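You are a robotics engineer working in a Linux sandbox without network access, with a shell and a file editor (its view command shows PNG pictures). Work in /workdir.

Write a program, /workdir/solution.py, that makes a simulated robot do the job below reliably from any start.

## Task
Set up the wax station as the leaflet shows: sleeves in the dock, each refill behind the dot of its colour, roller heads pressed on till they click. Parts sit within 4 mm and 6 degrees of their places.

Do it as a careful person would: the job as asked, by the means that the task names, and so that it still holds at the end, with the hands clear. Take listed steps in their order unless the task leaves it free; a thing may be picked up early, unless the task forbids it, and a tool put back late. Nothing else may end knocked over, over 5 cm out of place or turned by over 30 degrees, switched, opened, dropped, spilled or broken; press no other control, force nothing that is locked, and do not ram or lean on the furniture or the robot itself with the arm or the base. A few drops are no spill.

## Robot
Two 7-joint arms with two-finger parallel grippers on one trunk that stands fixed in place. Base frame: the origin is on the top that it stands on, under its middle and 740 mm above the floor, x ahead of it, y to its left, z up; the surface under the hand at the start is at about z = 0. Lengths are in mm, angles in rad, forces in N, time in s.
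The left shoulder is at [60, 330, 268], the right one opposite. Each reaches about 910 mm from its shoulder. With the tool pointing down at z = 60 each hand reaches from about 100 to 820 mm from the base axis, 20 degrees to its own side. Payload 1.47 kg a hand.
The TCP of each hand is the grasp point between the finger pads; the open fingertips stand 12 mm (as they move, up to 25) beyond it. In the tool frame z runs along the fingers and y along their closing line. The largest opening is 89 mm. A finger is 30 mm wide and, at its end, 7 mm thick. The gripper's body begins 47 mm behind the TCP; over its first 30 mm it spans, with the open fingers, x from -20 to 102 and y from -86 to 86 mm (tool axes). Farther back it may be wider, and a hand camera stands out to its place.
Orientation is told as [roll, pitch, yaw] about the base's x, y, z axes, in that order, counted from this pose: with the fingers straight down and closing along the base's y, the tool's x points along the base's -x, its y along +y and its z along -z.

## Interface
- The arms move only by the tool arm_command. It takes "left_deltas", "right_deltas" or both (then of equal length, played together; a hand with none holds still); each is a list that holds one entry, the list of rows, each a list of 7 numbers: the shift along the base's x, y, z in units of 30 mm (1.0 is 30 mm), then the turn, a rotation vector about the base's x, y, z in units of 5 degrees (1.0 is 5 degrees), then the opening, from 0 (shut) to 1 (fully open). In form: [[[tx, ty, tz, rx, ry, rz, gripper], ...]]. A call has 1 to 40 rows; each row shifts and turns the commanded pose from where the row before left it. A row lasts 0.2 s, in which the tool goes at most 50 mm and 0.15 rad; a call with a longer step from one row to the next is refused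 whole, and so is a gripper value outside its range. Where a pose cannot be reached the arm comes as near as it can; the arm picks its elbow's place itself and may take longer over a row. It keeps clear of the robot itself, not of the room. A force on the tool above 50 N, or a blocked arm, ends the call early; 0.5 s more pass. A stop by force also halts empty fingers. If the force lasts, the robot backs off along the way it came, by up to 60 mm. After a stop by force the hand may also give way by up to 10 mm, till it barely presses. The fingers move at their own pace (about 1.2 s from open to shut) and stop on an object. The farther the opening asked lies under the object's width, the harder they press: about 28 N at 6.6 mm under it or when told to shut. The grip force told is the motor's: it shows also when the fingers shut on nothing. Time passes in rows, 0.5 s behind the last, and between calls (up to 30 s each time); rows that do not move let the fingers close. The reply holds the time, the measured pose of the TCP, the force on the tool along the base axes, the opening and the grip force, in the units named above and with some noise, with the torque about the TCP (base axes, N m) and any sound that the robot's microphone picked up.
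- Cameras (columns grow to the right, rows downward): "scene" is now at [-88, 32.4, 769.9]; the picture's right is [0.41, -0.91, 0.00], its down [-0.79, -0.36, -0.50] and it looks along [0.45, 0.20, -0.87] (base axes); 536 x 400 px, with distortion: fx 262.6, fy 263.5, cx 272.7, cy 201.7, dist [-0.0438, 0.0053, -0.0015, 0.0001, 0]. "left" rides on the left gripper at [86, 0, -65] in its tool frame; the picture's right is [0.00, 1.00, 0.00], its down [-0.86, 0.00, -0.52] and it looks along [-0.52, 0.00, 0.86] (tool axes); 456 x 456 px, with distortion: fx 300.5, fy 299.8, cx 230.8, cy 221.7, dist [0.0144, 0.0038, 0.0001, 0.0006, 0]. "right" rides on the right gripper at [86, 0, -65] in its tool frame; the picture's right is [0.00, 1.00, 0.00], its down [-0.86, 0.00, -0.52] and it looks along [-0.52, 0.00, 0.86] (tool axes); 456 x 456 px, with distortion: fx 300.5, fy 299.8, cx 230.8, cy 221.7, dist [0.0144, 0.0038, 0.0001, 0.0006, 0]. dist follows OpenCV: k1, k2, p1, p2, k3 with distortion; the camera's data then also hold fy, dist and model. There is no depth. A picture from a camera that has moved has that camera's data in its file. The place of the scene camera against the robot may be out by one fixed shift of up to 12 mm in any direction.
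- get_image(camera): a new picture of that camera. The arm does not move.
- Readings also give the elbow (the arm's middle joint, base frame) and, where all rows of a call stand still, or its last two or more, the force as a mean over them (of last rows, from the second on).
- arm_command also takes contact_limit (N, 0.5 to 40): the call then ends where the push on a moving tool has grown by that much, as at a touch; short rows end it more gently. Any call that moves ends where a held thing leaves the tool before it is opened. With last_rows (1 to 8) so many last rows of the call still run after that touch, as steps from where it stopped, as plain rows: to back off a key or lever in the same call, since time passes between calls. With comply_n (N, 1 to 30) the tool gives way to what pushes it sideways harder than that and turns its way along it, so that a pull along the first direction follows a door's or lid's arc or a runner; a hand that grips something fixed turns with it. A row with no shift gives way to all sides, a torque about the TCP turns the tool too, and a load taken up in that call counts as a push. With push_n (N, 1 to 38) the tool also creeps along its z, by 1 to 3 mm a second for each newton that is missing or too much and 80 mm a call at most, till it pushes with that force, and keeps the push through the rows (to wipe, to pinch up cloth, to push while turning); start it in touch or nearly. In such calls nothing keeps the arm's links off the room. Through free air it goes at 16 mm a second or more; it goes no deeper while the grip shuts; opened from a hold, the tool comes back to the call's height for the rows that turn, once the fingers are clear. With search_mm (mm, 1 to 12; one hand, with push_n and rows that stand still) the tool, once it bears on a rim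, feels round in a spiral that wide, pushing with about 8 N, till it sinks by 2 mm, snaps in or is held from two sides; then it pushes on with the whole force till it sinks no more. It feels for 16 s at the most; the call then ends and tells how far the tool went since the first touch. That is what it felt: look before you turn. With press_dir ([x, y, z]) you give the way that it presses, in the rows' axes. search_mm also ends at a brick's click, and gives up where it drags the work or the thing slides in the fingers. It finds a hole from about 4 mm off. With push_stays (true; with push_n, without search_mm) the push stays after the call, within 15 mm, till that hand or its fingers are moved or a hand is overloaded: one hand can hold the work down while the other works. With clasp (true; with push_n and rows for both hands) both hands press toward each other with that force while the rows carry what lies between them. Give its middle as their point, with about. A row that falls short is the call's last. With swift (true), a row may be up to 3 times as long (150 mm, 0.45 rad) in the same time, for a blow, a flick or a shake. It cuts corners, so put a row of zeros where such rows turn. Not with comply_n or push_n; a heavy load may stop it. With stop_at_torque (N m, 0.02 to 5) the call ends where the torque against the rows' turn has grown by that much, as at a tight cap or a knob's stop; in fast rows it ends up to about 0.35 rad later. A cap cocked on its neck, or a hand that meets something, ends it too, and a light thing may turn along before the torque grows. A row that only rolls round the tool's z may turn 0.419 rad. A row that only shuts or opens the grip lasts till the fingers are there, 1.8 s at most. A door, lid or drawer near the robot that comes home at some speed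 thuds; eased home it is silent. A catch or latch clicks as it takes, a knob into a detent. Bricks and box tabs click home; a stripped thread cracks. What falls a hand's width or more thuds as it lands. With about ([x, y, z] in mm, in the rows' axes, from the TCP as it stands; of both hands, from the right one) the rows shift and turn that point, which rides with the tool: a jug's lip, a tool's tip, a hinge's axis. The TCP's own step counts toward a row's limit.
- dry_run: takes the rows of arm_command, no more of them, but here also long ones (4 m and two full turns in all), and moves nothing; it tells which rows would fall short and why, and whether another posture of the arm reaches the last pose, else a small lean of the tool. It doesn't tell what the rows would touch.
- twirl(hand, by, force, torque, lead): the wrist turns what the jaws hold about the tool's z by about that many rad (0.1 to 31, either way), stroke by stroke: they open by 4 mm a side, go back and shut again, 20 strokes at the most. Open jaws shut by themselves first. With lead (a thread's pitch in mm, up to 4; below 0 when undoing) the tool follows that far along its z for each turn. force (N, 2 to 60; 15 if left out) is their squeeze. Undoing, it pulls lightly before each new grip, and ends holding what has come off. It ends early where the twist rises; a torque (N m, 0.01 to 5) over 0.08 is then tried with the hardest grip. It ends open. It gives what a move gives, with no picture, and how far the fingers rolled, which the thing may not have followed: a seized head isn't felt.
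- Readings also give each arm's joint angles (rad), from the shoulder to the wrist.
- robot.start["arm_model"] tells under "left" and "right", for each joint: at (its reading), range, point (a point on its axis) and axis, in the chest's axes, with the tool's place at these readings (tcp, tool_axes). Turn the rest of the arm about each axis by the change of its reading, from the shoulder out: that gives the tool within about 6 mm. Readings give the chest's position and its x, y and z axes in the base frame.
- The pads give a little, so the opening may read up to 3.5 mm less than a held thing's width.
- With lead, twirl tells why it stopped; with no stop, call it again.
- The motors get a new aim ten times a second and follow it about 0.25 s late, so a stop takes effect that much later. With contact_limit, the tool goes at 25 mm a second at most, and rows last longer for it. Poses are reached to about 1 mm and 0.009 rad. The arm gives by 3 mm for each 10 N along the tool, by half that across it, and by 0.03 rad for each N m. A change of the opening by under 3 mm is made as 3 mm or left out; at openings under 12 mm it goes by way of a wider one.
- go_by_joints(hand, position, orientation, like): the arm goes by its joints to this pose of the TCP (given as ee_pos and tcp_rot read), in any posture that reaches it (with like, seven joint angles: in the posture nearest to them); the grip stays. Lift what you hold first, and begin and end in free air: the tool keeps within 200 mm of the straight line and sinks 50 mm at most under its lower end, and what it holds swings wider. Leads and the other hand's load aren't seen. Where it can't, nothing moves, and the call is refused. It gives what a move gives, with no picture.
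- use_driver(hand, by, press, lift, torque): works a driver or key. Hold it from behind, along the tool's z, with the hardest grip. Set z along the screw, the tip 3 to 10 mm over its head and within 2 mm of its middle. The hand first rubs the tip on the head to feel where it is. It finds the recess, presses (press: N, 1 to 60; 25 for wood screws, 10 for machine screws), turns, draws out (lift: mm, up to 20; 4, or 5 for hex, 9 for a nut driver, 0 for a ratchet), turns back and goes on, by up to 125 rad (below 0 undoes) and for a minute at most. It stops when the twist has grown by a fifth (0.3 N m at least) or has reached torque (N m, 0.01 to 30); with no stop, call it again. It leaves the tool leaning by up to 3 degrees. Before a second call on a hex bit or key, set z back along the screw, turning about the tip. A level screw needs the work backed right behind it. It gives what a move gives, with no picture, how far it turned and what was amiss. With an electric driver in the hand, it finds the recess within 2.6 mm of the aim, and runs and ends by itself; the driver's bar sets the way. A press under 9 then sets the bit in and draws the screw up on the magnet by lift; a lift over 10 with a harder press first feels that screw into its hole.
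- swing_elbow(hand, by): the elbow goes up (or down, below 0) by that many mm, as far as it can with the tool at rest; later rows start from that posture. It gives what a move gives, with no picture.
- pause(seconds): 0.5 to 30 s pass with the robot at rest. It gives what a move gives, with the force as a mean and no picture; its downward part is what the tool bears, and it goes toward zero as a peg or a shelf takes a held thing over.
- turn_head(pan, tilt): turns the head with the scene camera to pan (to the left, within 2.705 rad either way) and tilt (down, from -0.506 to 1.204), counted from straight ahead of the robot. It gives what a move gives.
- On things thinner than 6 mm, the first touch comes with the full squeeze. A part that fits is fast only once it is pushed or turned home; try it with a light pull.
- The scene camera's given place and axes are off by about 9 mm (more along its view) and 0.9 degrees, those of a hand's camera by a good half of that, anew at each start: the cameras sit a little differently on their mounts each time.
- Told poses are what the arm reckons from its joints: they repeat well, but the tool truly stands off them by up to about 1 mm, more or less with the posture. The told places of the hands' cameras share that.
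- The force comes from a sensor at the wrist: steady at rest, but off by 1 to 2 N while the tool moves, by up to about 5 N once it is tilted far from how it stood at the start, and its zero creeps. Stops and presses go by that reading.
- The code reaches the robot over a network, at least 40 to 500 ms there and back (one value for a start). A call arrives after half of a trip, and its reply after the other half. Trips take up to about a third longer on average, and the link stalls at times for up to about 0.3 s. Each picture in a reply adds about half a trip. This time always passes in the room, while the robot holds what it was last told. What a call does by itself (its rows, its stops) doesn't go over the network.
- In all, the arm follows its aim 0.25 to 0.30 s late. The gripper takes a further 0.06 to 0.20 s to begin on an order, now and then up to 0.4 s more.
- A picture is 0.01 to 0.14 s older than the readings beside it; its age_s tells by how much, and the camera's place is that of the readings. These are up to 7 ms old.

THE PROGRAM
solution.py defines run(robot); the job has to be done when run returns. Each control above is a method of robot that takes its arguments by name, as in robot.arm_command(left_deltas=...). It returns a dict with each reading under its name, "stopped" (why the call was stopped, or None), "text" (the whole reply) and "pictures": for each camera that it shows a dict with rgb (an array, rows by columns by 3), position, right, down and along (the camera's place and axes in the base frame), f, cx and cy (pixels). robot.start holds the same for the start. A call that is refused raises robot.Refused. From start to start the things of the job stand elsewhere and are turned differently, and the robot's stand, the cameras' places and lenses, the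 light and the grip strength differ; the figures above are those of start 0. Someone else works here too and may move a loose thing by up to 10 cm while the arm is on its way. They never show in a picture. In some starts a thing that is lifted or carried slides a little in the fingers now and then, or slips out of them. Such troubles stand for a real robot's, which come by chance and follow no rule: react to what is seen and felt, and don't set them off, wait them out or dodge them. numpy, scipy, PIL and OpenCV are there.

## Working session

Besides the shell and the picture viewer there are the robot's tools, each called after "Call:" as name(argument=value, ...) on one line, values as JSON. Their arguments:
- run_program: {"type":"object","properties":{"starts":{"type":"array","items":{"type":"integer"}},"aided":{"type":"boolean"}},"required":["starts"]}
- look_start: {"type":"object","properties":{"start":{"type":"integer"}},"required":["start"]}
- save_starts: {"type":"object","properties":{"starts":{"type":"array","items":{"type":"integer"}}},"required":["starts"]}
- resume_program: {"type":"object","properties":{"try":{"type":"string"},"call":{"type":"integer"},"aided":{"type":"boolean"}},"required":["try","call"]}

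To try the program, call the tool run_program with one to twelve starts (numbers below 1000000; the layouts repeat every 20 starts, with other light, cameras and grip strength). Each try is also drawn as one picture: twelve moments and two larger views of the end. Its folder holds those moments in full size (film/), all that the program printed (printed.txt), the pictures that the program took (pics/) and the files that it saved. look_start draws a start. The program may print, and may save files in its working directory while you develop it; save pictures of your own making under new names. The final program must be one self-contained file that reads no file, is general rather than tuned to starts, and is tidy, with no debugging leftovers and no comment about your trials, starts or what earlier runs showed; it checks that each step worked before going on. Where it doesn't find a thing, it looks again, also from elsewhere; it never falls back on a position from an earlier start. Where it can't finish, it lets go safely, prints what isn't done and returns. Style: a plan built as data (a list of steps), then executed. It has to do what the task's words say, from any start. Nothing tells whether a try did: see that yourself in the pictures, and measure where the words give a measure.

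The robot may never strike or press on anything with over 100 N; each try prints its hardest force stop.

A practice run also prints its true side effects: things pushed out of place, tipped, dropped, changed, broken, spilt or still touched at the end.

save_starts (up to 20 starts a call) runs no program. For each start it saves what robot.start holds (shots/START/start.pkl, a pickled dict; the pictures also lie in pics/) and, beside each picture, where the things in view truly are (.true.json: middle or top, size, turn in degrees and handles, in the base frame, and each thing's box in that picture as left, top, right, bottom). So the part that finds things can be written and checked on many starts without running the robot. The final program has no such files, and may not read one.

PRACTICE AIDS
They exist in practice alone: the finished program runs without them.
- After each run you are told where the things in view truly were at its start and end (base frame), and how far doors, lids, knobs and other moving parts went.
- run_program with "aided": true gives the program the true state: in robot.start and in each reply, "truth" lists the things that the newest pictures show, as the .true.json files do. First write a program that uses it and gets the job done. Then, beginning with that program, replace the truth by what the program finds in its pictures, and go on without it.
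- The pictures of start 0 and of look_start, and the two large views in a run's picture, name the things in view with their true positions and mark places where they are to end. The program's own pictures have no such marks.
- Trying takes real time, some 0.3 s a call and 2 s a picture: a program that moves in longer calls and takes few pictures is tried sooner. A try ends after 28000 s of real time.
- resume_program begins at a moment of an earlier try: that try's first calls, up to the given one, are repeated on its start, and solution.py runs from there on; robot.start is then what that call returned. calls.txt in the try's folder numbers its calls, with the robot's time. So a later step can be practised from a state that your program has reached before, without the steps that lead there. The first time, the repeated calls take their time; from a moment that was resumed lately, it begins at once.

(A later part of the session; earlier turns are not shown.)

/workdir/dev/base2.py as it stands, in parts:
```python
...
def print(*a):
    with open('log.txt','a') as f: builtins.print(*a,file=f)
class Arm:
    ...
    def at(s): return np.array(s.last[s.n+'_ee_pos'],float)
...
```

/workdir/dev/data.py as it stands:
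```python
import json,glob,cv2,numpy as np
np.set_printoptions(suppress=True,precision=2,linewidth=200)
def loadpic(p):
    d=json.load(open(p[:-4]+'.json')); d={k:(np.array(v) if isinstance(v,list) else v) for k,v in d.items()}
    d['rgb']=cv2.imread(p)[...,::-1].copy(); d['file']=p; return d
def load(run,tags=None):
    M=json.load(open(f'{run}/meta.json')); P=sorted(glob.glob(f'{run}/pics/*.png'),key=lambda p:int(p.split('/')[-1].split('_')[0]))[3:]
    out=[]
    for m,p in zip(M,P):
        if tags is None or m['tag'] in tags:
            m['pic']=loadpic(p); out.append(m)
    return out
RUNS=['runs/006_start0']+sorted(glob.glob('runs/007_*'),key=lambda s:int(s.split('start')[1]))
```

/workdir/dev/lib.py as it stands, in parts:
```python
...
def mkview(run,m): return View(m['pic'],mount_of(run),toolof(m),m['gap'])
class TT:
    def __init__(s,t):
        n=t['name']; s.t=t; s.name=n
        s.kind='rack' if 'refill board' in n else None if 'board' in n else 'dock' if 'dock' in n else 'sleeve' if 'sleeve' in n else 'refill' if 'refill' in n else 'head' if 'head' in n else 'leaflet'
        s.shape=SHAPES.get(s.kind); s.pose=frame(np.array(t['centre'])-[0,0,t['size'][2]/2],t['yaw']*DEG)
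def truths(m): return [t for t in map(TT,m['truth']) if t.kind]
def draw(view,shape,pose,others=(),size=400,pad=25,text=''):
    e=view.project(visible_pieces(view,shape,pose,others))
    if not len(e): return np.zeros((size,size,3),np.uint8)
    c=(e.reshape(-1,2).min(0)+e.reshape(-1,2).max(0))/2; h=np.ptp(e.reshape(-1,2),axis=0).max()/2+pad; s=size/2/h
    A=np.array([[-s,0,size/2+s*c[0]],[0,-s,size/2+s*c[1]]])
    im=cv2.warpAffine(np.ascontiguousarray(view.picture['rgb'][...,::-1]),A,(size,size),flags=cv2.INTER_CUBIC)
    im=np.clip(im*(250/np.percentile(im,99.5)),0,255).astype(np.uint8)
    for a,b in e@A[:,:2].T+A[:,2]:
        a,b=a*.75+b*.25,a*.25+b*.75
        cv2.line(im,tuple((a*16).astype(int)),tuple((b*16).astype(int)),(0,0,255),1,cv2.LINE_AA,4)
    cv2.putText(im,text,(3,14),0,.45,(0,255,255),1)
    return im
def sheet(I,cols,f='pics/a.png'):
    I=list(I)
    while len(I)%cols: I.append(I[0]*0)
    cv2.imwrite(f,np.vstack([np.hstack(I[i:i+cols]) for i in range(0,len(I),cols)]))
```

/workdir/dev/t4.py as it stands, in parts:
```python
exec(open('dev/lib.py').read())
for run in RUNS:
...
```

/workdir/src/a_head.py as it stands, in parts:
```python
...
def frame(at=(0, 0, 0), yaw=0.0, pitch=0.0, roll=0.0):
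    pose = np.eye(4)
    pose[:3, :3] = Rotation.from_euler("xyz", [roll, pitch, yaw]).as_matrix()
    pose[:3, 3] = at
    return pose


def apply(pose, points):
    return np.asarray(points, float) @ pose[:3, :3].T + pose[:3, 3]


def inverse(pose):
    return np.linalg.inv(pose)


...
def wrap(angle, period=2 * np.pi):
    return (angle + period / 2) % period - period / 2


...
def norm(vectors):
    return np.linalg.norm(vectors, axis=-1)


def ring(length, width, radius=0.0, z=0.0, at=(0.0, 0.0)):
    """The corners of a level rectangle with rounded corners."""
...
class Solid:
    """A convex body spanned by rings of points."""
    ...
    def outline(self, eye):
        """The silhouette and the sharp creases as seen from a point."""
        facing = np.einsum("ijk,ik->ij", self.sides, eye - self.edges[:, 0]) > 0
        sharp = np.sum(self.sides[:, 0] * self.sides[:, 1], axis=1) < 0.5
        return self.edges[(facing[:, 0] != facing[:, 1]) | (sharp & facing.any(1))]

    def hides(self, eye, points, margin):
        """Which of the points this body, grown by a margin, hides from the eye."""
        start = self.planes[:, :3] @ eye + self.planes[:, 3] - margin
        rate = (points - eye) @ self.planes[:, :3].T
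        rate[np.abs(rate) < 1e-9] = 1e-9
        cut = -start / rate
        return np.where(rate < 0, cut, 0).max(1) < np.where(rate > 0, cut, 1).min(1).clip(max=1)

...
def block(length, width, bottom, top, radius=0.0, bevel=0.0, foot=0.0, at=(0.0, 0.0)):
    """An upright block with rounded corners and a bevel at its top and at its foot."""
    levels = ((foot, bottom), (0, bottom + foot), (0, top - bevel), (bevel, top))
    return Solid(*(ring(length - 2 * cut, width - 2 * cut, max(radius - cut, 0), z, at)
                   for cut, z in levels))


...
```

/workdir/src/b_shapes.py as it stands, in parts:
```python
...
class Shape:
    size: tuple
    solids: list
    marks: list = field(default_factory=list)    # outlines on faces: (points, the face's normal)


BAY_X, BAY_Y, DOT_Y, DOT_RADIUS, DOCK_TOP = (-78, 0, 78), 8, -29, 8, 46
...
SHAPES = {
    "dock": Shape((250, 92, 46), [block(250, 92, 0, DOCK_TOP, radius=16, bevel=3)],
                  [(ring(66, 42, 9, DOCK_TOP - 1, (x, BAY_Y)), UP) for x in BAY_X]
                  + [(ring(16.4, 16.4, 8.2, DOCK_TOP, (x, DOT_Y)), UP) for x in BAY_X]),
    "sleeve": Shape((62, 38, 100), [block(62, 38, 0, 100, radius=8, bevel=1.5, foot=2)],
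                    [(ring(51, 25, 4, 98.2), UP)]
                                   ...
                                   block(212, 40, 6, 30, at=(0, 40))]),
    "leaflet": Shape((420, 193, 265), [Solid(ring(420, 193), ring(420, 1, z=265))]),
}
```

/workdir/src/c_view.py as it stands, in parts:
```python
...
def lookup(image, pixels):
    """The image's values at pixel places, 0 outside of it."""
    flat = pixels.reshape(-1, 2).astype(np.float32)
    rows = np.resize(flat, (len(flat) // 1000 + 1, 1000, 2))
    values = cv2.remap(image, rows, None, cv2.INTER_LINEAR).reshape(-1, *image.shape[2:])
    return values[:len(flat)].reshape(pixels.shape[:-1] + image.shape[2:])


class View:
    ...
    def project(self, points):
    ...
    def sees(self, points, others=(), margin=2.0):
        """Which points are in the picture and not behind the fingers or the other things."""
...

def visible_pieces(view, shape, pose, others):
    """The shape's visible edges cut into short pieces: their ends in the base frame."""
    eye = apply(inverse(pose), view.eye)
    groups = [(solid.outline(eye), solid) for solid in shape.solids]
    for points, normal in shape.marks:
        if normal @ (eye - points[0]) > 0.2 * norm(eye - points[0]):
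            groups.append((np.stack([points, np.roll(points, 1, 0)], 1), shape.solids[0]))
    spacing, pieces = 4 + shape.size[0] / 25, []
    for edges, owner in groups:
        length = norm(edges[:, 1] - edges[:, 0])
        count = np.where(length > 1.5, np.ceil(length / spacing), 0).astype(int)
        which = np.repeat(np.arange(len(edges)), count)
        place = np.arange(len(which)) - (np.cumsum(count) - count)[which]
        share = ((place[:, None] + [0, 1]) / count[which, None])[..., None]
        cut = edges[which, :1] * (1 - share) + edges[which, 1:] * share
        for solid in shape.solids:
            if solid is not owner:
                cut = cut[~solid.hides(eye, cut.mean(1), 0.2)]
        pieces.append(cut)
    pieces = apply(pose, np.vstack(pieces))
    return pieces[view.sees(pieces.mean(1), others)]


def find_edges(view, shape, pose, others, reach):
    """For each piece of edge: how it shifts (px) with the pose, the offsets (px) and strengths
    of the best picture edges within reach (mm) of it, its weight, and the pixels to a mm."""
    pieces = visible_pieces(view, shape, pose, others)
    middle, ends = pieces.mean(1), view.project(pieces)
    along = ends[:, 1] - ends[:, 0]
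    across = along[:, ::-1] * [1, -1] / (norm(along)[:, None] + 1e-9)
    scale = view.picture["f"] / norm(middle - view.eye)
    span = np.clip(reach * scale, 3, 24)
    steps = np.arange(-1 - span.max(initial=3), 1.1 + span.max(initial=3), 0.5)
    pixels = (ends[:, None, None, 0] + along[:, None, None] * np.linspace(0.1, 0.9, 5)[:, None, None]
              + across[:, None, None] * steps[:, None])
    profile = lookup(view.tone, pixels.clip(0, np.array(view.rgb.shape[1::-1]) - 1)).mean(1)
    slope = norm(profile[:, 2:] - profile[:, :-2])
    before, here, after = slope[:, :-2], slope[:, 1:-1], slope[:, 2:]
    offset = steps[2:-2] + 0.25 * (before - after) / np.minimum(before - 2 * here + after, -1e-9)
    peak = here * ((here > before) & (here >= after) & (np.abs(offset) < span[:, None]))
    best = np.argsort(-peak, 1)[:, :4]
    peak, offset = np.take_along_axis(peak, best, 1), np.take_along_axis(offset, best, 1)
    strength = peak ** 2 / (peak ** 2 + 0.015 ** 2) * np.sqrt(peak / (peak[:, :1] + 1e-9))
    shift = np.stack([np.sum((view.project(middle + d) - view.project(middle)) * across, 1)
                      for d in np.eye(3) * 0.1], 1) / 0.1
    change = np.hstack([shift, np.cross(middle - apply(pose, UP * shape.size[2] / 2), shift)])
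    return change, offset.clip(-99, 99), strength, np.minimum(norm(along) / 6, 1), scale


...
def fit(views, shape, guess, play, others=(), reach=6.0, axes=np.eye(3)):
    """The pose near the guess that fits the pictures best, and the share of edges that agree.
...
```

View /workdir/pics/a.png

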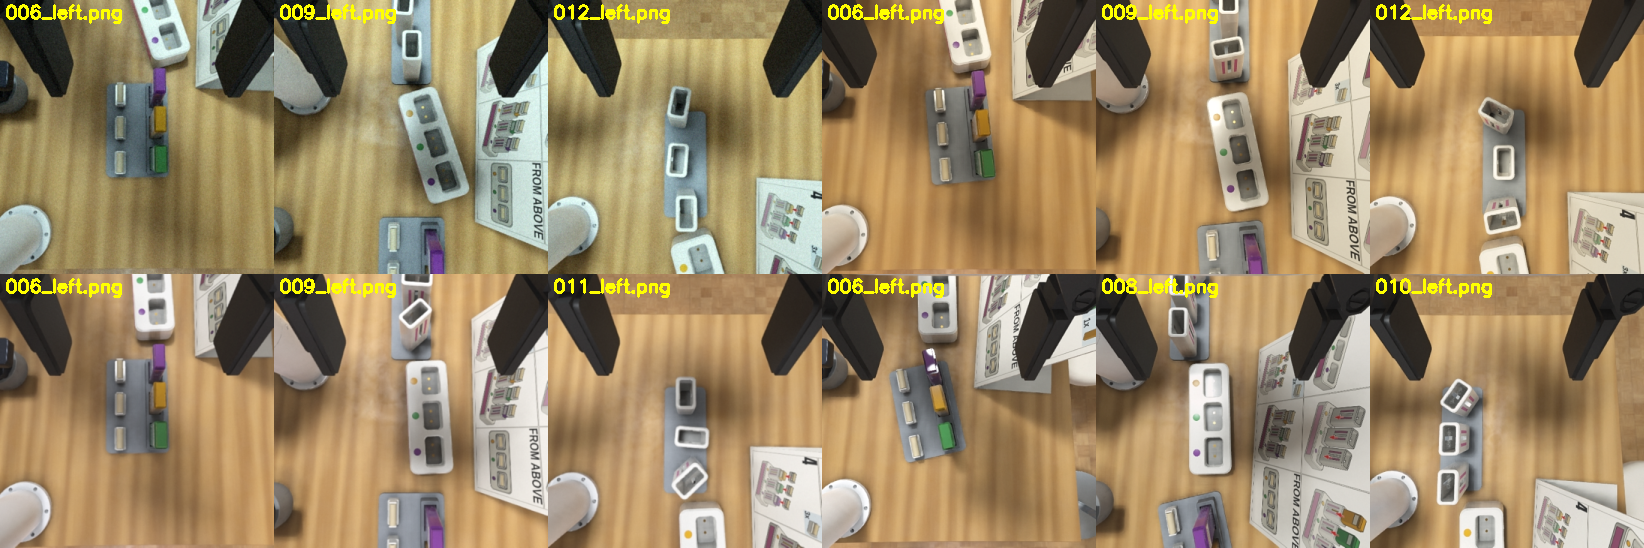

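```bash
cd /workdir && python3 - <<'E'
s=open('src/c_view.py').read()
old=s[s.index("def visible_pieces"):s.index("def find_edges")]
new='''def edge_pieces(shape, pose, eye):
    """The shape's edges as seen from a point, cut into short pieces: their two ends."""
    eye = apply(inverse(pose), eye)
    groups = [(solid.outline(eye), solid) for solid in shape.solids]
    for points, normal in shape.marks:
        if normal @ (eye - points[0]) > 0.2 * norm(eye - points[0]):
            groups.append((np.stack([points, np.roll(points, 1, 0)], 1), shape.solids[0]))
    spacing, pieces = 4 + shape.size[0] / 25, []
    for edges, owner in groups:
        length = norm(edges[:, 1] - edges[:, 0])
        count = np.where(length > 1.5, np.ceil(length / spacing), 0).astype(int)
        which = np.repeat(np.arange(len(edges)), count)
        place = np.arange(len(which)) - (np.cumsum(count) - count)[which]
        share = ((place[:, None] + [0, 1]) / count[which, None])[..., None]
        cut = edges[which, :1] * (1 - share) + edges[which, 1:] * share
        for solid in shape.solids:
            if solid is not owner:
                cut = cut[~solid.hides(eye, cut.mean(1), 0.2)]
        pieces.append(cut)
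    return apply(pose, np.vstack(pieces))


'''
s=s.replace(old,new).replace("""    pieces = visible_pieces(view, shape, pose, others)
""","""    pieces = edge_pieces(shape, pose, view.eye)
    pieces = pieces[view.sees(pieces.mean(1), others)]
""")
open('src/c_view.py','w').write(s)
s=open('dev/lib.py').read()
s=s.replace("e=view.project(visible_pieces(view,shape,pose,others))","e=edge_pieces(shape,pose,view.eye); e=view.project(e[view.sees(e.mean(1),others)])").replace("None if 'board' in n","'board' if 'board' in n")
open('dev/lib.py','w').write(s)
s=open('src/b_shapes.py').read()
s=s.replace('''    "leaflet"''','''    "board": Shape((250, 100, 6), [block(250, 100, 0, 6, radius=12)]),
    "leaflet"''')
open('src/b_shapes.py','w').write(s)
E
cat > src/d_search.py <<'E'


class TopMap:
    """The pictures laid flat on level planes over an area; finds likely places of a shape."""
    CELL = 2.0

    def __init__(self, views, low, high):
        self.views, self.levels = views, {}
        self.grid = np.stack(np.meshgrid(np.arange(low[0], high[0], self.CELL),
                                         np.arange(low[1], high[1], self.CELL), [0.0],
                                         indexing="ij"), -1)[:, :, 0]

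    def edges(self, z):
        """Edge directions at a height, as complex numbers with twice their angle."""
        if z not in self.levels:
            total = count = 0
            for view in self.views:
                points = self.grid + UP * z
                flat = lookup(view.tone, view.project(points))
                seen = cv2.resize(view.sees(points[::4, ::4]).astype(np.float32), flat.shape[1::-1])
                seen = cv2.erode(seen, np.ones((5, 5))) > 0.99
                slope = np.gradient(flat, axis=0) + 1j * np.gradient(flat, axis=1)
                total = total + seen * (slope ** 2).sum(2) / (norm(slope) ** 2 + 0.03 ** 2)
                count = count + seen
            mean = total / (count + 0.5)
            self.levels[z] = [cv2.GaussianBlur(part.astype(np.float32), (0, 0), 0.6)
                              - cv2.GaussianBlur(part.astype(np.float32), (0, 0), 5) / 2
                              for part in (mean.real, mean.imag)]
        return self.levels[z]

    def candidates(self, shape, rest, count):
        """The likeliest poses of a shape that rests in the given way."""
        pieces = edge_pieces(shape, rest, UP * 1e5)
        middle, along = pieces.mean(1) @ [1, 1j, 0], (pieces[:, 1] - pieces[:, 0]) @ [1, 1j, 0]
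        level = np.round(pieces[:, :, 2].mean(1) / 6) * 6
        half = int(np.abs(middle).max() / self.CELL) + 2
        yaws = np.arange(0, 360, 6 if half < 40 else 3) * DEG
        scores = np.zeros((len(yaws), *self.grid.shape[:2]), np.float32)
        for (score, yaw), z in itertools.product(zip(scores, yaws), np.unique(level)):
            place = middle[level == z] * np.exp(1j * yaw) / self.CELL + (half + 0.5) * (1 + 1j)
            wanted = -(along[level == z] * np.exp(1j * yaw)) ** 2 / (np.abs(along[level == z]) + 1e-6)
            kernel = np.zeros((2 * half + 1,) * 2, np.complex64)
            np.add.at(kernel, (place.real.astype(int), place.imag.astype(int)), wanted)
            for image, part in zip(self.edges(z), (kernel.real, kernel.imag)):
                score += cv2.filter2D(image, -1, part.copy(), borderType=cv2.BORDER_CONSTANT)
        poses = []
        for _ in range(count):
            k, i, j = np.unravel_index(scores.argmax(), scores.shape)
            poses.append((frame(self.grid[i, j], yaws[k]) @ rest, scores[k,i,j]/np.abs(along).sum()))
            alike = np.abs(wrap(yaws - yaws[k], np.pi)) < 20 * DEG
            scores[alike, max(i - 4, 0):i + 5, max(j - 4, 0):j + 5] = -np.inf
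        return poses
E
cat > dev/t5.py <<'E'
exec(open('dev/lib.py').read())
for run in RUNS[int(sys.argv[1])::2]:
    t0=time.time()
    M=load(run,['survey']); V=[mkview(run,m) for m in M]; T={(t.name,*t.t['centre']):t for m in M for t in truths(m)}.values()
    tm=TopMap(V,(100,-450),(720,800)); print(run)
    for k,z,n in (('dock',0,3),('rack',0,3),('board',0,3),('leaflet',0,3),('sleeve',6,10),('refill',8,12),('head',6,12)):
        out=[]
        for g,s0 in tm.candidates(SHAPES[k],frame(UP*z),n):
            vs=[v for v in V if v.sees(g[None,:3,3]+UP*SHAPES[k].size[2])[0]] if z else V
            if not vs: continue
            p,s=max((fit(vs,SHAPES[k],g@frame(yaw=a),(6,6,2,.01,.01,6)) for a in ((0,) if z else (0,np.pi))),key=lambda r:r[1])
            e=min(norm(t.pose[:3,3]-p[:3,3]) for t in T if t.kind==k)
            out.append(f"{s0:.2f}/{s:.2f}"+('*' if e<4 else '' if z else f'({e:.0f})'))
        print('  ',k,*out)
    print(time.time()-t0)
E
export OMP_NUM_THREADS=1; python3 dev/t5.py 0 > /tmp/a.txt & python3 dev/t5.py 1 >/tmp/b.txt; wait; head -45 /tmp/a.txt; tail -18 /tmp/b.txt
```

```text
runs/006_start0
   dock 0.49/0.59* 0.33/0.43(78) 0.32/0.42(78)
   rack 0.35/0.65* 0.24/0.47(10) 0.23/0.46(8)
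   board 0.45/0.84* 0.38/0.65(8) 0.37/0.63(23)
   leaflet 0.22/0.33(190) 0.21/0.30(191) 0.20/0.30(192)
   sleeve 0.58/0.70* 0.49/0.89* 0.49/0.84* 0.33/0.50 0.32/0.37 0.30/0.67 0.29/0.41 0.29/0.46 0.26/0.51 0.25/0.43
   refill 0.47/0.54* 0.45/0.66* 0.43/0.75* 0.39/0.39 0.37/0.47 0.35/0.48 0.33/0.44 0.32/0.45 0.31/0.46 0.30/0.51 0.30/0.47 0.29/0.51
   head 0.38/0.71* 0.36/0.79* 0.35/0.54 0.34/0.75* 0.32/0.44 0.30/0.44 0.27/0.44 0.27/0.34 0.27/0.34 0.27/0.56 0.27/0.33 0.26/0.33
48.35773301124573
runs/007_start2
   dock 0.52/0.64* 0.35/0.43(78) 0.35/0.45(79)
   rack 0.34/0.63* 0.25/0.39(10) 0.25/0.44(19)
   board 0.47/0.80* 0.47/0.59(301) 0.42/0.60(282)
   leaflet 0.18/0.27(221) 0.18/0.26(230) 0.18/0.28(212)
   sleeve 0.59/0.71* 0.56/0.73* 0.46/0.85* 0.35/0.49 0.32/0.32 0.29/0.27 0.29/0.31 0.29/0.55 0.28/0.41 0.27/0.43
   refill 0.48/0.52* 0.44/0.57* 0.44/0.54* 0.39/0.43 0.39/0.49 0.33/0.46 0.33/0.32 0.32/0.32 0.32/0.39 0.30/0.42 0.30/0.33 0.29/0.26
   head 0.41/0.61* 0.38/0.70* 0.34/0.62* 0.32/0.43 0.31/0.39 0.30/0.32 0.29/0.33 0.29/0.32 0.29/0.29 0.29/0.31 0.28/0.29 0.28/0.35
49.2840678691864
runs/007_start4
   dock 0.50/0.69* 0.32/0.49(78) 0.31/0.43(78)
   rack 0.37/0.66* 0.27/0.38(9) 0.24/0.46(7)
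   board 0.41/0.48(307) 0.41/0.51(293) 0.40/0.80*
   leaflet 0.18/0.34(222) 0.17/0.33(196) 0.17/0.34(235)
   sleeve 0.54/0.80* 0.49/0.91* 0.46/0.88* 0.35/0.49 0.31/0.58 0.31/0.46 0.27/0.48 0.26/0.43 0.26/0.38 0.25/0.37
   refill 0.48/0.66* 0.46/0.65* 0.44/0.69* 0.39/0.59 0.37/0.41 0.35/0.53 0.32/0.38 0.32/0.43 0.32/0.39 0.31/0.47 0.29/0.44 0.28/0.47
   head 0.40/0.71* 0.39/0.73* 0.37/0.64* 0.35/0.44 0.32/0.40 0.30/0.37 0.30/0.35 0.29/0.51 0.29/0.34 0.28/0.34 0.28/0.32 0.27/0.36
47.58499550819397
runs/007_start10
   dock 0.49/0.66* 0.34/0.44(79) 0.30/0.42(77)
   rack 0.37/0.69* 0.25/0.43(12) 0.24/0.48(433)
   board 0.40/0.78* 0.39/0.46(321) 0.39/0.47(291)
   leaflet 0.15/0.31(246) 0.15/0.18(242) 0.14/0.20(241)
   sleeve 0.56/0.84* 0.47/0.90* 0.47/0.83* 0.34/0.68 0.33/0.45 0.28/0.36 0.26/0.67 0.26/0.43 0.25/0.38 0.24/0.62
   refill 0.45/0.57* 0.45/0.53* 0.44/0.77* 0.39/0.54 0.35/0.50 0.34/0.45 0.32/0.34 0.31/0.40 0.30/0.45 0.30/0.48 0.29/0.50 0.28/0.40
   head 0.40/0.72* 0.36/0.73* 0.35/0.79* 0.33/0.38 0.30/0.37 0.30/0.46 0.30/0.47 0.28/0.33 0.28/0.35 0.27/0.33 0.26/0.33 0.26/0.35
48.63786959648132
runs/007_start12
   dock 0.54/0.66* 0.33/0.45(77) 0.32/0.46(16)
   rack 0.34/0.64* 0.28/0.37(282) 0.27/0.39(293)
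   board 0.48/0.61(285) 0.47/0.59(274) 0.44/0.59(253)
   leaflet 0.21/0.30(192) 0.21/0.32(195) 0.20/0.30(198)
   sleeve 0.56/0.78* 0.51/0.79* 0.49/0.74* 0.32/0.46 0.32/0.42 0.31/0.45 0.31/0.66 0.29/0.67 0.26/0.28 0.26/0.33
   refill 0.47/0.64* 0.46/0.52* 0.43/0.66* 0.43/0.47 0.39/0.50 0.32/0.40 0.32/0.41 0.31/0.47 0.31/0.35 0.29/0.37 0.29/0.46 0.28/0.50
   head 0.40/0.72* 0.36/0.69* 0.36/0.72* 0.33/0.35 0.32/0.36 0.31/0.40 0.30/0.39 0.29/0.33 0.29/0.35 0.28/0.32 0.28/0.36 0.28/0.35
49.245559215545654
runs/007_start14
   dock 0.54/0.60* 0.35/0.39(78) 0.31/0.37(14)
   rack 0.35/0.64* 0.26/0.40(10) 0.24/0.46(8)
   board 0.48/0.83* 0.39/0.36(286) 0.39/0.36(307)
   leaflet 0.15/0.17(263) 0.14/0.21(313) 0.14/0.27(190)
   sleeve 0.57/0.76* 0.49/0.85* 0.49/0.80* 0.35/0.51 0.34/0.48 0.32/0.58 0.29/0.33 0.28/0.67 0.28/0.34 0.27/0.40
   refill 0.46/0.66* 0.45/0.61* 0.44/0.58* 0.43/0.56 0.38/0.59 0.32/0.44 0.32/0.40 0.31/0.34 0.30/0.33 0.30/0.36 0.30/0.41 0.29/0.50
   head 0.41/0.69* 0.37/0.70* 0.37/0.69* 0.35/0.38 0.33/0.47 0.30/0.43 0.30/0.36 0.28/0.34 0.28/0.39 0.28/0.30 0.27/0.31 0.27/0.34
48.30979037284851
runs/007_start17
   dock 0.49/0.69* 0.32/0.44(77) 0.30/0.46(78)
   rack 0.39/0.72* 0.26/0.56(8) 0.24/0.38(292)
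   board 0.48/0.66(293) 0.44/0.64(280) 0.43/0.62(267)
   leaflet 0.16/0.20(331) 0.16/0.27(239) 0.16/0.20(336)
   sleeve 0.59/0.78* 0.55/0.78* 0.51/0.83* 0.31/0.59 0.29/0.53 0.28/0.56 0.27/0.40 0.27/0.52 0.26/0.37 0.26/0.46
   refill 0.50/0.75* 0.46/0.85* 0.43/0.55 0.41/0.71* 0.39/0.42 0.33/0.51 0.33/0.42 0.32/0.50 0.30/0.33 0.30/0.49 0.30/0.44 0.29/0.40
   head 0.37/0.63* 0.37/0.67* 0.36/0.64* 0.29/0.38 0.27/0.33 0.26/0.39 0.25/0.39 0.24/0.49 0.24/0.44 0.24/0.40 0.24/0.41 0.24/0.39
45.28287434577942
```

```bash
cd /workdir && cat > src/d_search.py <<'E'


class TopMap:
    """Pictures laid flat on level planes over an area, leaving out the things already known."""

    def __init__(self, views, area, known, cell):
        self.views, self.known, self.cell, self.levels = views, known, cell, {}
        axes = [np.arange(low, high, cell) for low, high in zip(*area)]
        self.grid = np.stack(np.meshgrid(*axes, [0.0], indexing="ij"), -1)[:, :, 0]

    def edges(self, z):
        """The edges at a height: cosine and sine of twice their direction."""
        if z not in self.levels:
            total = count = 0
            for view in self.views:
                points = self.grid + UP * z
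                flat = lookup(view.tone, view.project(points))
                seen = view.sees(points[::3, ::3], self.known).astype(np.float32)
                seen = cv2.resize(seen, flat.shape[1::-1]) > 0.99
                slope = np.gradient(flat, axis=0) + 1j * np.gradient(flat, axis=1)
                total = total + seen * (slope ** 2).sum(2) / (norm(slope) ** 2 + 0.03 ** 2)
                count = count + seen
            mean = (total / (count + 0.5)).astype(np.complex64)
            self.levels[z] = [cv2.GaussianBlur(part, (0, 0), 0.6) - cv2.GaussianBlur(part, (0, 0), 5) / 2
                              for part in (mean.real.copy(), mean.imag.copy())]
        return self.levels[z]

    def candidates(self, shape, rest, count):
        """The likeliest poses of a shape that rests in the given way, each with its likeness."""
        pieces = edge_pieces(shape, rest, UP * 1e5)
        if shape.telltale is not None:
            pieces = apply(rest, shape.telltale)
        middle, along = pieces.mean(1) @ [1, 1j, 0], (pieces[:, 1] - pieces[:, 0]) @ [1, 1j, 0]
        heights = pieces[:, :, 2].mean(1)
        level = np.round((heights - heights.max()) / 7) * 7 + heights.max().round()
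        half = int(np.abs(middle).max() / self.cell) + 2
        yaws = np.arange(0, 360, 6 if half < 25 else 3) * DEG
        scores = np.zeros((len(yaws), *self.grid.shape[:2]), np.float32)
        for (score, yaw), z in itertools.product(zip(scores, yaws), np.unique(level)):
            place = middle[level == z] * np.exp(1j * yaw) / self.cell + (half + 0.5) * (1 + 1j)
            way = along[level == z] * np.exp(1j * yaw)
            kernel = np.zeros((2 * half + 1,) * 2, np.complex64)
            np.add.at(kernel, (place.real.astype(int), place.imag.astype(int)),
                      -way ** 2 / (np.abs(way) + 1e-6) / np.abs(along).sum())
            for image, part in zip(self.edges(z), (kernel.real, kernel.imag)):
                score += cv2.filter2D(image, -1, part.copy(), borderType=cv2.BORDER_CONSTANT)
        for _ in range(count):
            k, i, j = np.unravel_index(scores.argmax(), scores.shape)
            yield frame(self.grid[i, j], yaws[k]) @ rest, scores[k, i, j]
            alike = np.abs(wrap(yaws - yaws[k], np.pi)) < 20 * DEG
            scores[alike, max(i - 4, 0):i + 5, max(j - 4, 0):j + 5] = -np.inf
E
python3 - <<'E'
s=open('src/b_shapes.py').read()
s=s.replace("""(points, the face's normal)
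""","""(points, the face's normal)
    telltale: np.ndarray = None                  # the edges to search by, if not those on its top
""").replace("""[Solid(ring(420, 193), ring(420, 1, z=265))]),""","""[Solid(ring(420, 193), ring(420, 1, z=265))],
                     telltale=np.array([[[x, -96, 0], [x + 6, -96, 0]] for x in range(-210, 210, 6)])),""")
open('src/b_shapes.py','w').write(s)
E
cat > dev/t5.py <<'E'
exec(open('dev/lib.py').read())
I=[]
for run in RUNS:
    t0=time.time()
    M=load(run,['survey']); V=[mkview(run,m) for m in M]; T=list({(t.name,*t.t['centre']):t for m in M for t in truths(m)}.values())
    print(run); K=[]
    for k,z,n in (('dock',0,2),('rack',0,2),('board',0,3),('leaflet',0,12)):
        out=[];tm=TopMap(V,((100,-450),(720,800)),K,4);B=[]
        for g,s0 in tm.candidates(SHAPES[k],frame(UP*z),n):
            p,s=max((fit(V,SHAPES[k],g@frame(yaw=a),(20,20,.01,.01,.01,6),K,reach=20 if k=='leaflet' else 6) for a in ((0,) if k=='leaflet' else (0,np.pi))),key=lambda r:r[1])
            e=min(norm(t.pose[:3,3]-p[:3,3]) for t in T if t.kind==k); B.append((s*s0,p))
            out.append(f"{s0:.2f}/{s:.2f}"+('*' if e<4 else '' if z else f'({e:.0f})'))
        K=K+[t for t in T if t.kind==k]
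        if k=='leaflet' or '*' not in out[0]: print('  ',k,*out)
    I.append(draw(V[1],SHAPES[k],max(B,key=lambda b:b[0])[1],size=300))
print(time.time()-t0); sheet(I,5)
E
python3 dev/t5.py
```

```text
runs/006_start0
   leaflet 0.57/0.29(191) 0.56/0.64* 0.55/0.52(9) 0.55/0.28(195) 0.55/0.65* 0.55/0.28(191) 0.54/0.48(38) 0.54/0.28(198) 0.52/0.46(64) 0.52/0.52(46) 0.52/0.24(199) 0.51/0.29(198)
runs/007_start1
   leaflet 0.48/0.22(197) 0.48/0.74* 0.47/0.24(200) 0.47/0.58(14) 0.46/0.26(201) 0.46/0.54(49) 0.45/0.21(197) 0.45/0.74* 0.44/0.23(205) 0.44/0.51(61) 0.43/0.19(201) 0.43/0.57(39)
runs/007_start2
   leaflet 0.48/0.76* 0.48/0.20(189) 0.48/0.18(191) 0.47/0.57(32) 0.47/0.24(191) 0.47/0.58(24) 0.47/0.62(5) 0.47/0.17(204) 0.47/0.19(188) 0.46/0.52(59) 0.45/0.56(47) 0.45/0.21(194)
runs/007_start3
   leaflet 0.56/0.31(184) 0.56/0.79* 0.54/0.27(186) 0.54/0.58(10) 0.53/0.31(184) 0.53/0.78* 0.52/0.23(188) 0.52/0.55(47) 0.50/0.24(193) 0.50/0.50(69) 0.50/0.31(188) 0.50/0.55(37)
runs/007_start4
   leaflet 0.56/0.32(186) 0.56/0.78* 0.54/0.31(186) 0.54/0.57(32) 0.54/0.29(186) 0.54/0.78* 0.52/0.32(190) 0.52/0.57(45) 0.51/0.30(190) 0.51/0.54(35) 0.51/0.30(194) 0.51/0.54(66)
runs/007_start7
   leaflet 0.52/0.31(191) 0.52/0.71* 0.51/0.48(37) 0.51/0.30(194) 0.51/0.72* 0.50/0.53(7) 0.50/0.29(200) 0.50/0.32(192) 0.50/0.46(59) 0.48/0.48(42) 0.48/0.30(195) 0.48/0.27(212)
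runs/007_start10
   leaflet 0.49/0.24(185) 0.49/0.78* 0.48/0.32(186) 0.48/0.61(10) 0.47/0.30(186) 0.47/0.78* 0.47/0.25(188) 0.47/0.57(41) 0.47/0.30(193) 0.47/0.51(61) 0.46/0.26(194) 0.46/0.54(63)
runs/007_start11
   leaflet 0.55/0.79* 0.55/0.26(195) 0.54/0.26(196) 0.53/0.79* 0.53/0.60(17) 0.53/0.23(200) 0.51/0.25(201) 0.51/0.55(43) 0.51/0.55(68) 0.50/0.24(214) 0.49/0.26(196) 0.49/0.59(99)
runs/007_start12
   leaflet 0.55/0.30(191) 0.55/0.73* 0.53/0.32(192) 0.53/0.73* 0.52/0.32(194) 0.52/0.61(30) 0.51/0.26(193) 0.51/0.57(19) 0.50/0.32(196) 0.50/0.58(42) 0.50/0.32(200) 0.50/0.53(53)
runs/007_start14
   leaflet 0.54/0.74* 0.53/0.29(191) 0.53/0.25(191) 0.53/0.60(35) 0.52/0.29(196) 0.52/0.74* 0.51/0.54(70) 0.50/0.30(191) 0.49/0.26(202) 0.48/0.57(23) 0.47/0.51(80) 0.46/0.24(198)
runs/007_start16
   leaflet 0.57/0.36(191) 0.57/0.68* 0.54/0.33(192) 0.54/0.51(7) 0.54/0.34(192) 0.54/0.68* 0.53/0.32(197) 0.53/0.46(41) 0.52/0.36(195) 0.52/0.46(36) 0.51/0.30(199) 0.51/0.49(59)
runs/007_start17
   leaflet 0.51/0.65* 0.51/0.31(191) 0.50/0.24(201) 0.50/0.45(66) 0.49/0.23(204) 0.49/0.49(7) 0.49/0.43(77) 0.49/0.29(194) 0.47/0.30(192) 0.47/0.22(232) 0.47/0.65* 0.47/0.22(217)
runs/007_start18
   leaflet 0.56/0.32(192) 0.55/0.68* 0.54/0.31(193) 0.54/0.50(30) 0.52/0.68* 0.52/0.43(36) 0.52/0.31(192) 0.51/0.32(197) 0.51/0.26(198) 0.50/0.50(48) 0.50/0.42(46) 0.49/0.27(202)
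3.759519577026367
```

```bash
cd /workdir && cat > dev/t6.py <<'E'
exec(open('dev/lib.py').read())
def col(vs,P,O=()):
    c=np.vstack([lookup(v.rgb,v.project(P))[v.sees(P,O)] for v in vs]); return np.log(c+.03)
def ch(l): return np.stack([l[...,0]-l[...,1],(l[...,0]+l[...,1])/2-l[...,2],l.mean(-1)],-1)
R={}
for run in RUNS:
    M=load(run,['survey','calib']); V=[mkview(run,m) for m in M]; d=[t for t in truths(M[1]) if t.kind=='dock'][0]
    W=np.median(col(V,apply(d.pose,[[x,-29,46] for x in (-50,-40,-30,30,40,50)])),0)
    for i,x in enumerate(BAY_X): R.setdefault(f'dot{i}',[]).append(ch(np.median(col(V,apply(d.pose,ring(5,5,0,46,(x,-29)))),0)-W))
    R.setdefault('wood',[]).append(ch(np.median(col(V,apply(d.pose,ring(50,20,0,0,(0,-100)))),0)-W))
    R.setdefault('white',[]).append(ch(W))
    for m in load(run,['survey','near']):
        v=mkview(run,m); T=truths(m)
        for t in T:
            if t.kind in('dock','leaflet'): continue
            P=edge_pieces(t.shape,t.pose,t.pose[:3,3]+UP*1e5).mean(1); P[:,:2]+=(t.pose[:2,3]-P[:,:2])*dict(sleeve=.07).get(t.kind,.3)
            c=col([v],P,[o for o in T if o is not t and o.kind!='rack' and o.kind!='board'])
            if len(c)>len(P)*.7: R.setdefault(t.name,[]).append(ch(np.median(c,0)-W))
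for k,v in R.items(): v=np.array(v); print(k,len(v),np.percentile(v,[0,5,50,95,100],axis=0).T.round(2).tolist())
E
python3 dev/t6.py
```

```text
dot0 13 [[0.15, 0.17, 0.2, 0.24, 0.24], [0.57, 0.68, 0.86, 1.03, 1.08], [-0.49, -0.41, -0.25, -0.14, -0.11]]
dot1 13 [[-0.6, -0.55, -0.47, -0.41, -0.4], [0.12, 0.12, 0.14, 0.16, 0.16], [-0.81, -0.77, -0.59, -0.45, -0.41]]
dot2 13 [[0.35, 0.39, 0.46, 0.54, 0.57], [-0.44, -0.43, -0.4, -0.31, -0.29], [-0.97, -0.91, -0.69, -0.51, -0.48]]
wood 13 [[0.17, 0.18, 0.21, 0.23, 0.23], [0.34, 0.35, 0.4, 0.44, 0.46], [-0.43, -0.43, -0.33, -0.23, -0.2]]
white 13 [[-0.1, -0.07, 0.02, 0.05, 0.05], [-0.03, -0.02, 0.02, 0.11, 0.14], [-0.28, -0.26, -0.11, -0.02, -0.0]]
honey wax refill 26 [[0.24, 0.25, 0.29, 0.31, 0.31], [0.83, 0.91, 1.17, 1.46, 1.53], [-0.86, -0.77, -0.63, -0.43, -0.36]]
aloe wax refill 40 [[-0.69, -0.65, -0.51, -0.45, -0.44], [0.19, 0.2, 0.23, 0.25, 0.27], [-0.89, -0.86, -0.73, -0.6, -0.57]]
berry wax refill 41 [[0.0, 0.03, 0.43, 0.51, 0.55], [-0.47, -0.4, -0.32, -0.09, -0.03], [-0.98, -0.91, -0.52, 0.32, 0.47]]
roller head 241 [[0.01, 0.03, 0.06, 0.1, 0.12], [0.05, 0.1, 0.16, 0.22, 0.24], [-0.57, -0.46, -0.19, 0.05, 0.18]]
heater sleeve 129 [[-0.04, -0.02, 0.0, 0.04, 0.07], [-0.05, -0.04, -0.0, 0.05, 0.07], [-0.53, -0.37, 0.05, 0.31, 0.42]]
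heater sleeve board 14 [[-0.07, -0.06, -0.05, -0.04, -0.03], [-0.1, -0.1, -0.08, -0.07, -0.07], [-0.38, -0.34, -0.23, -0.01, -0.0]]
wax refill board 27 [[-0.08, -0.07, -0.04, -0.02, -0.02], [-0.13, -0.13, -0.08, -0.05, -0.05], [-0.84, -0.76, -0.35, -0.14, -0.09]]
```

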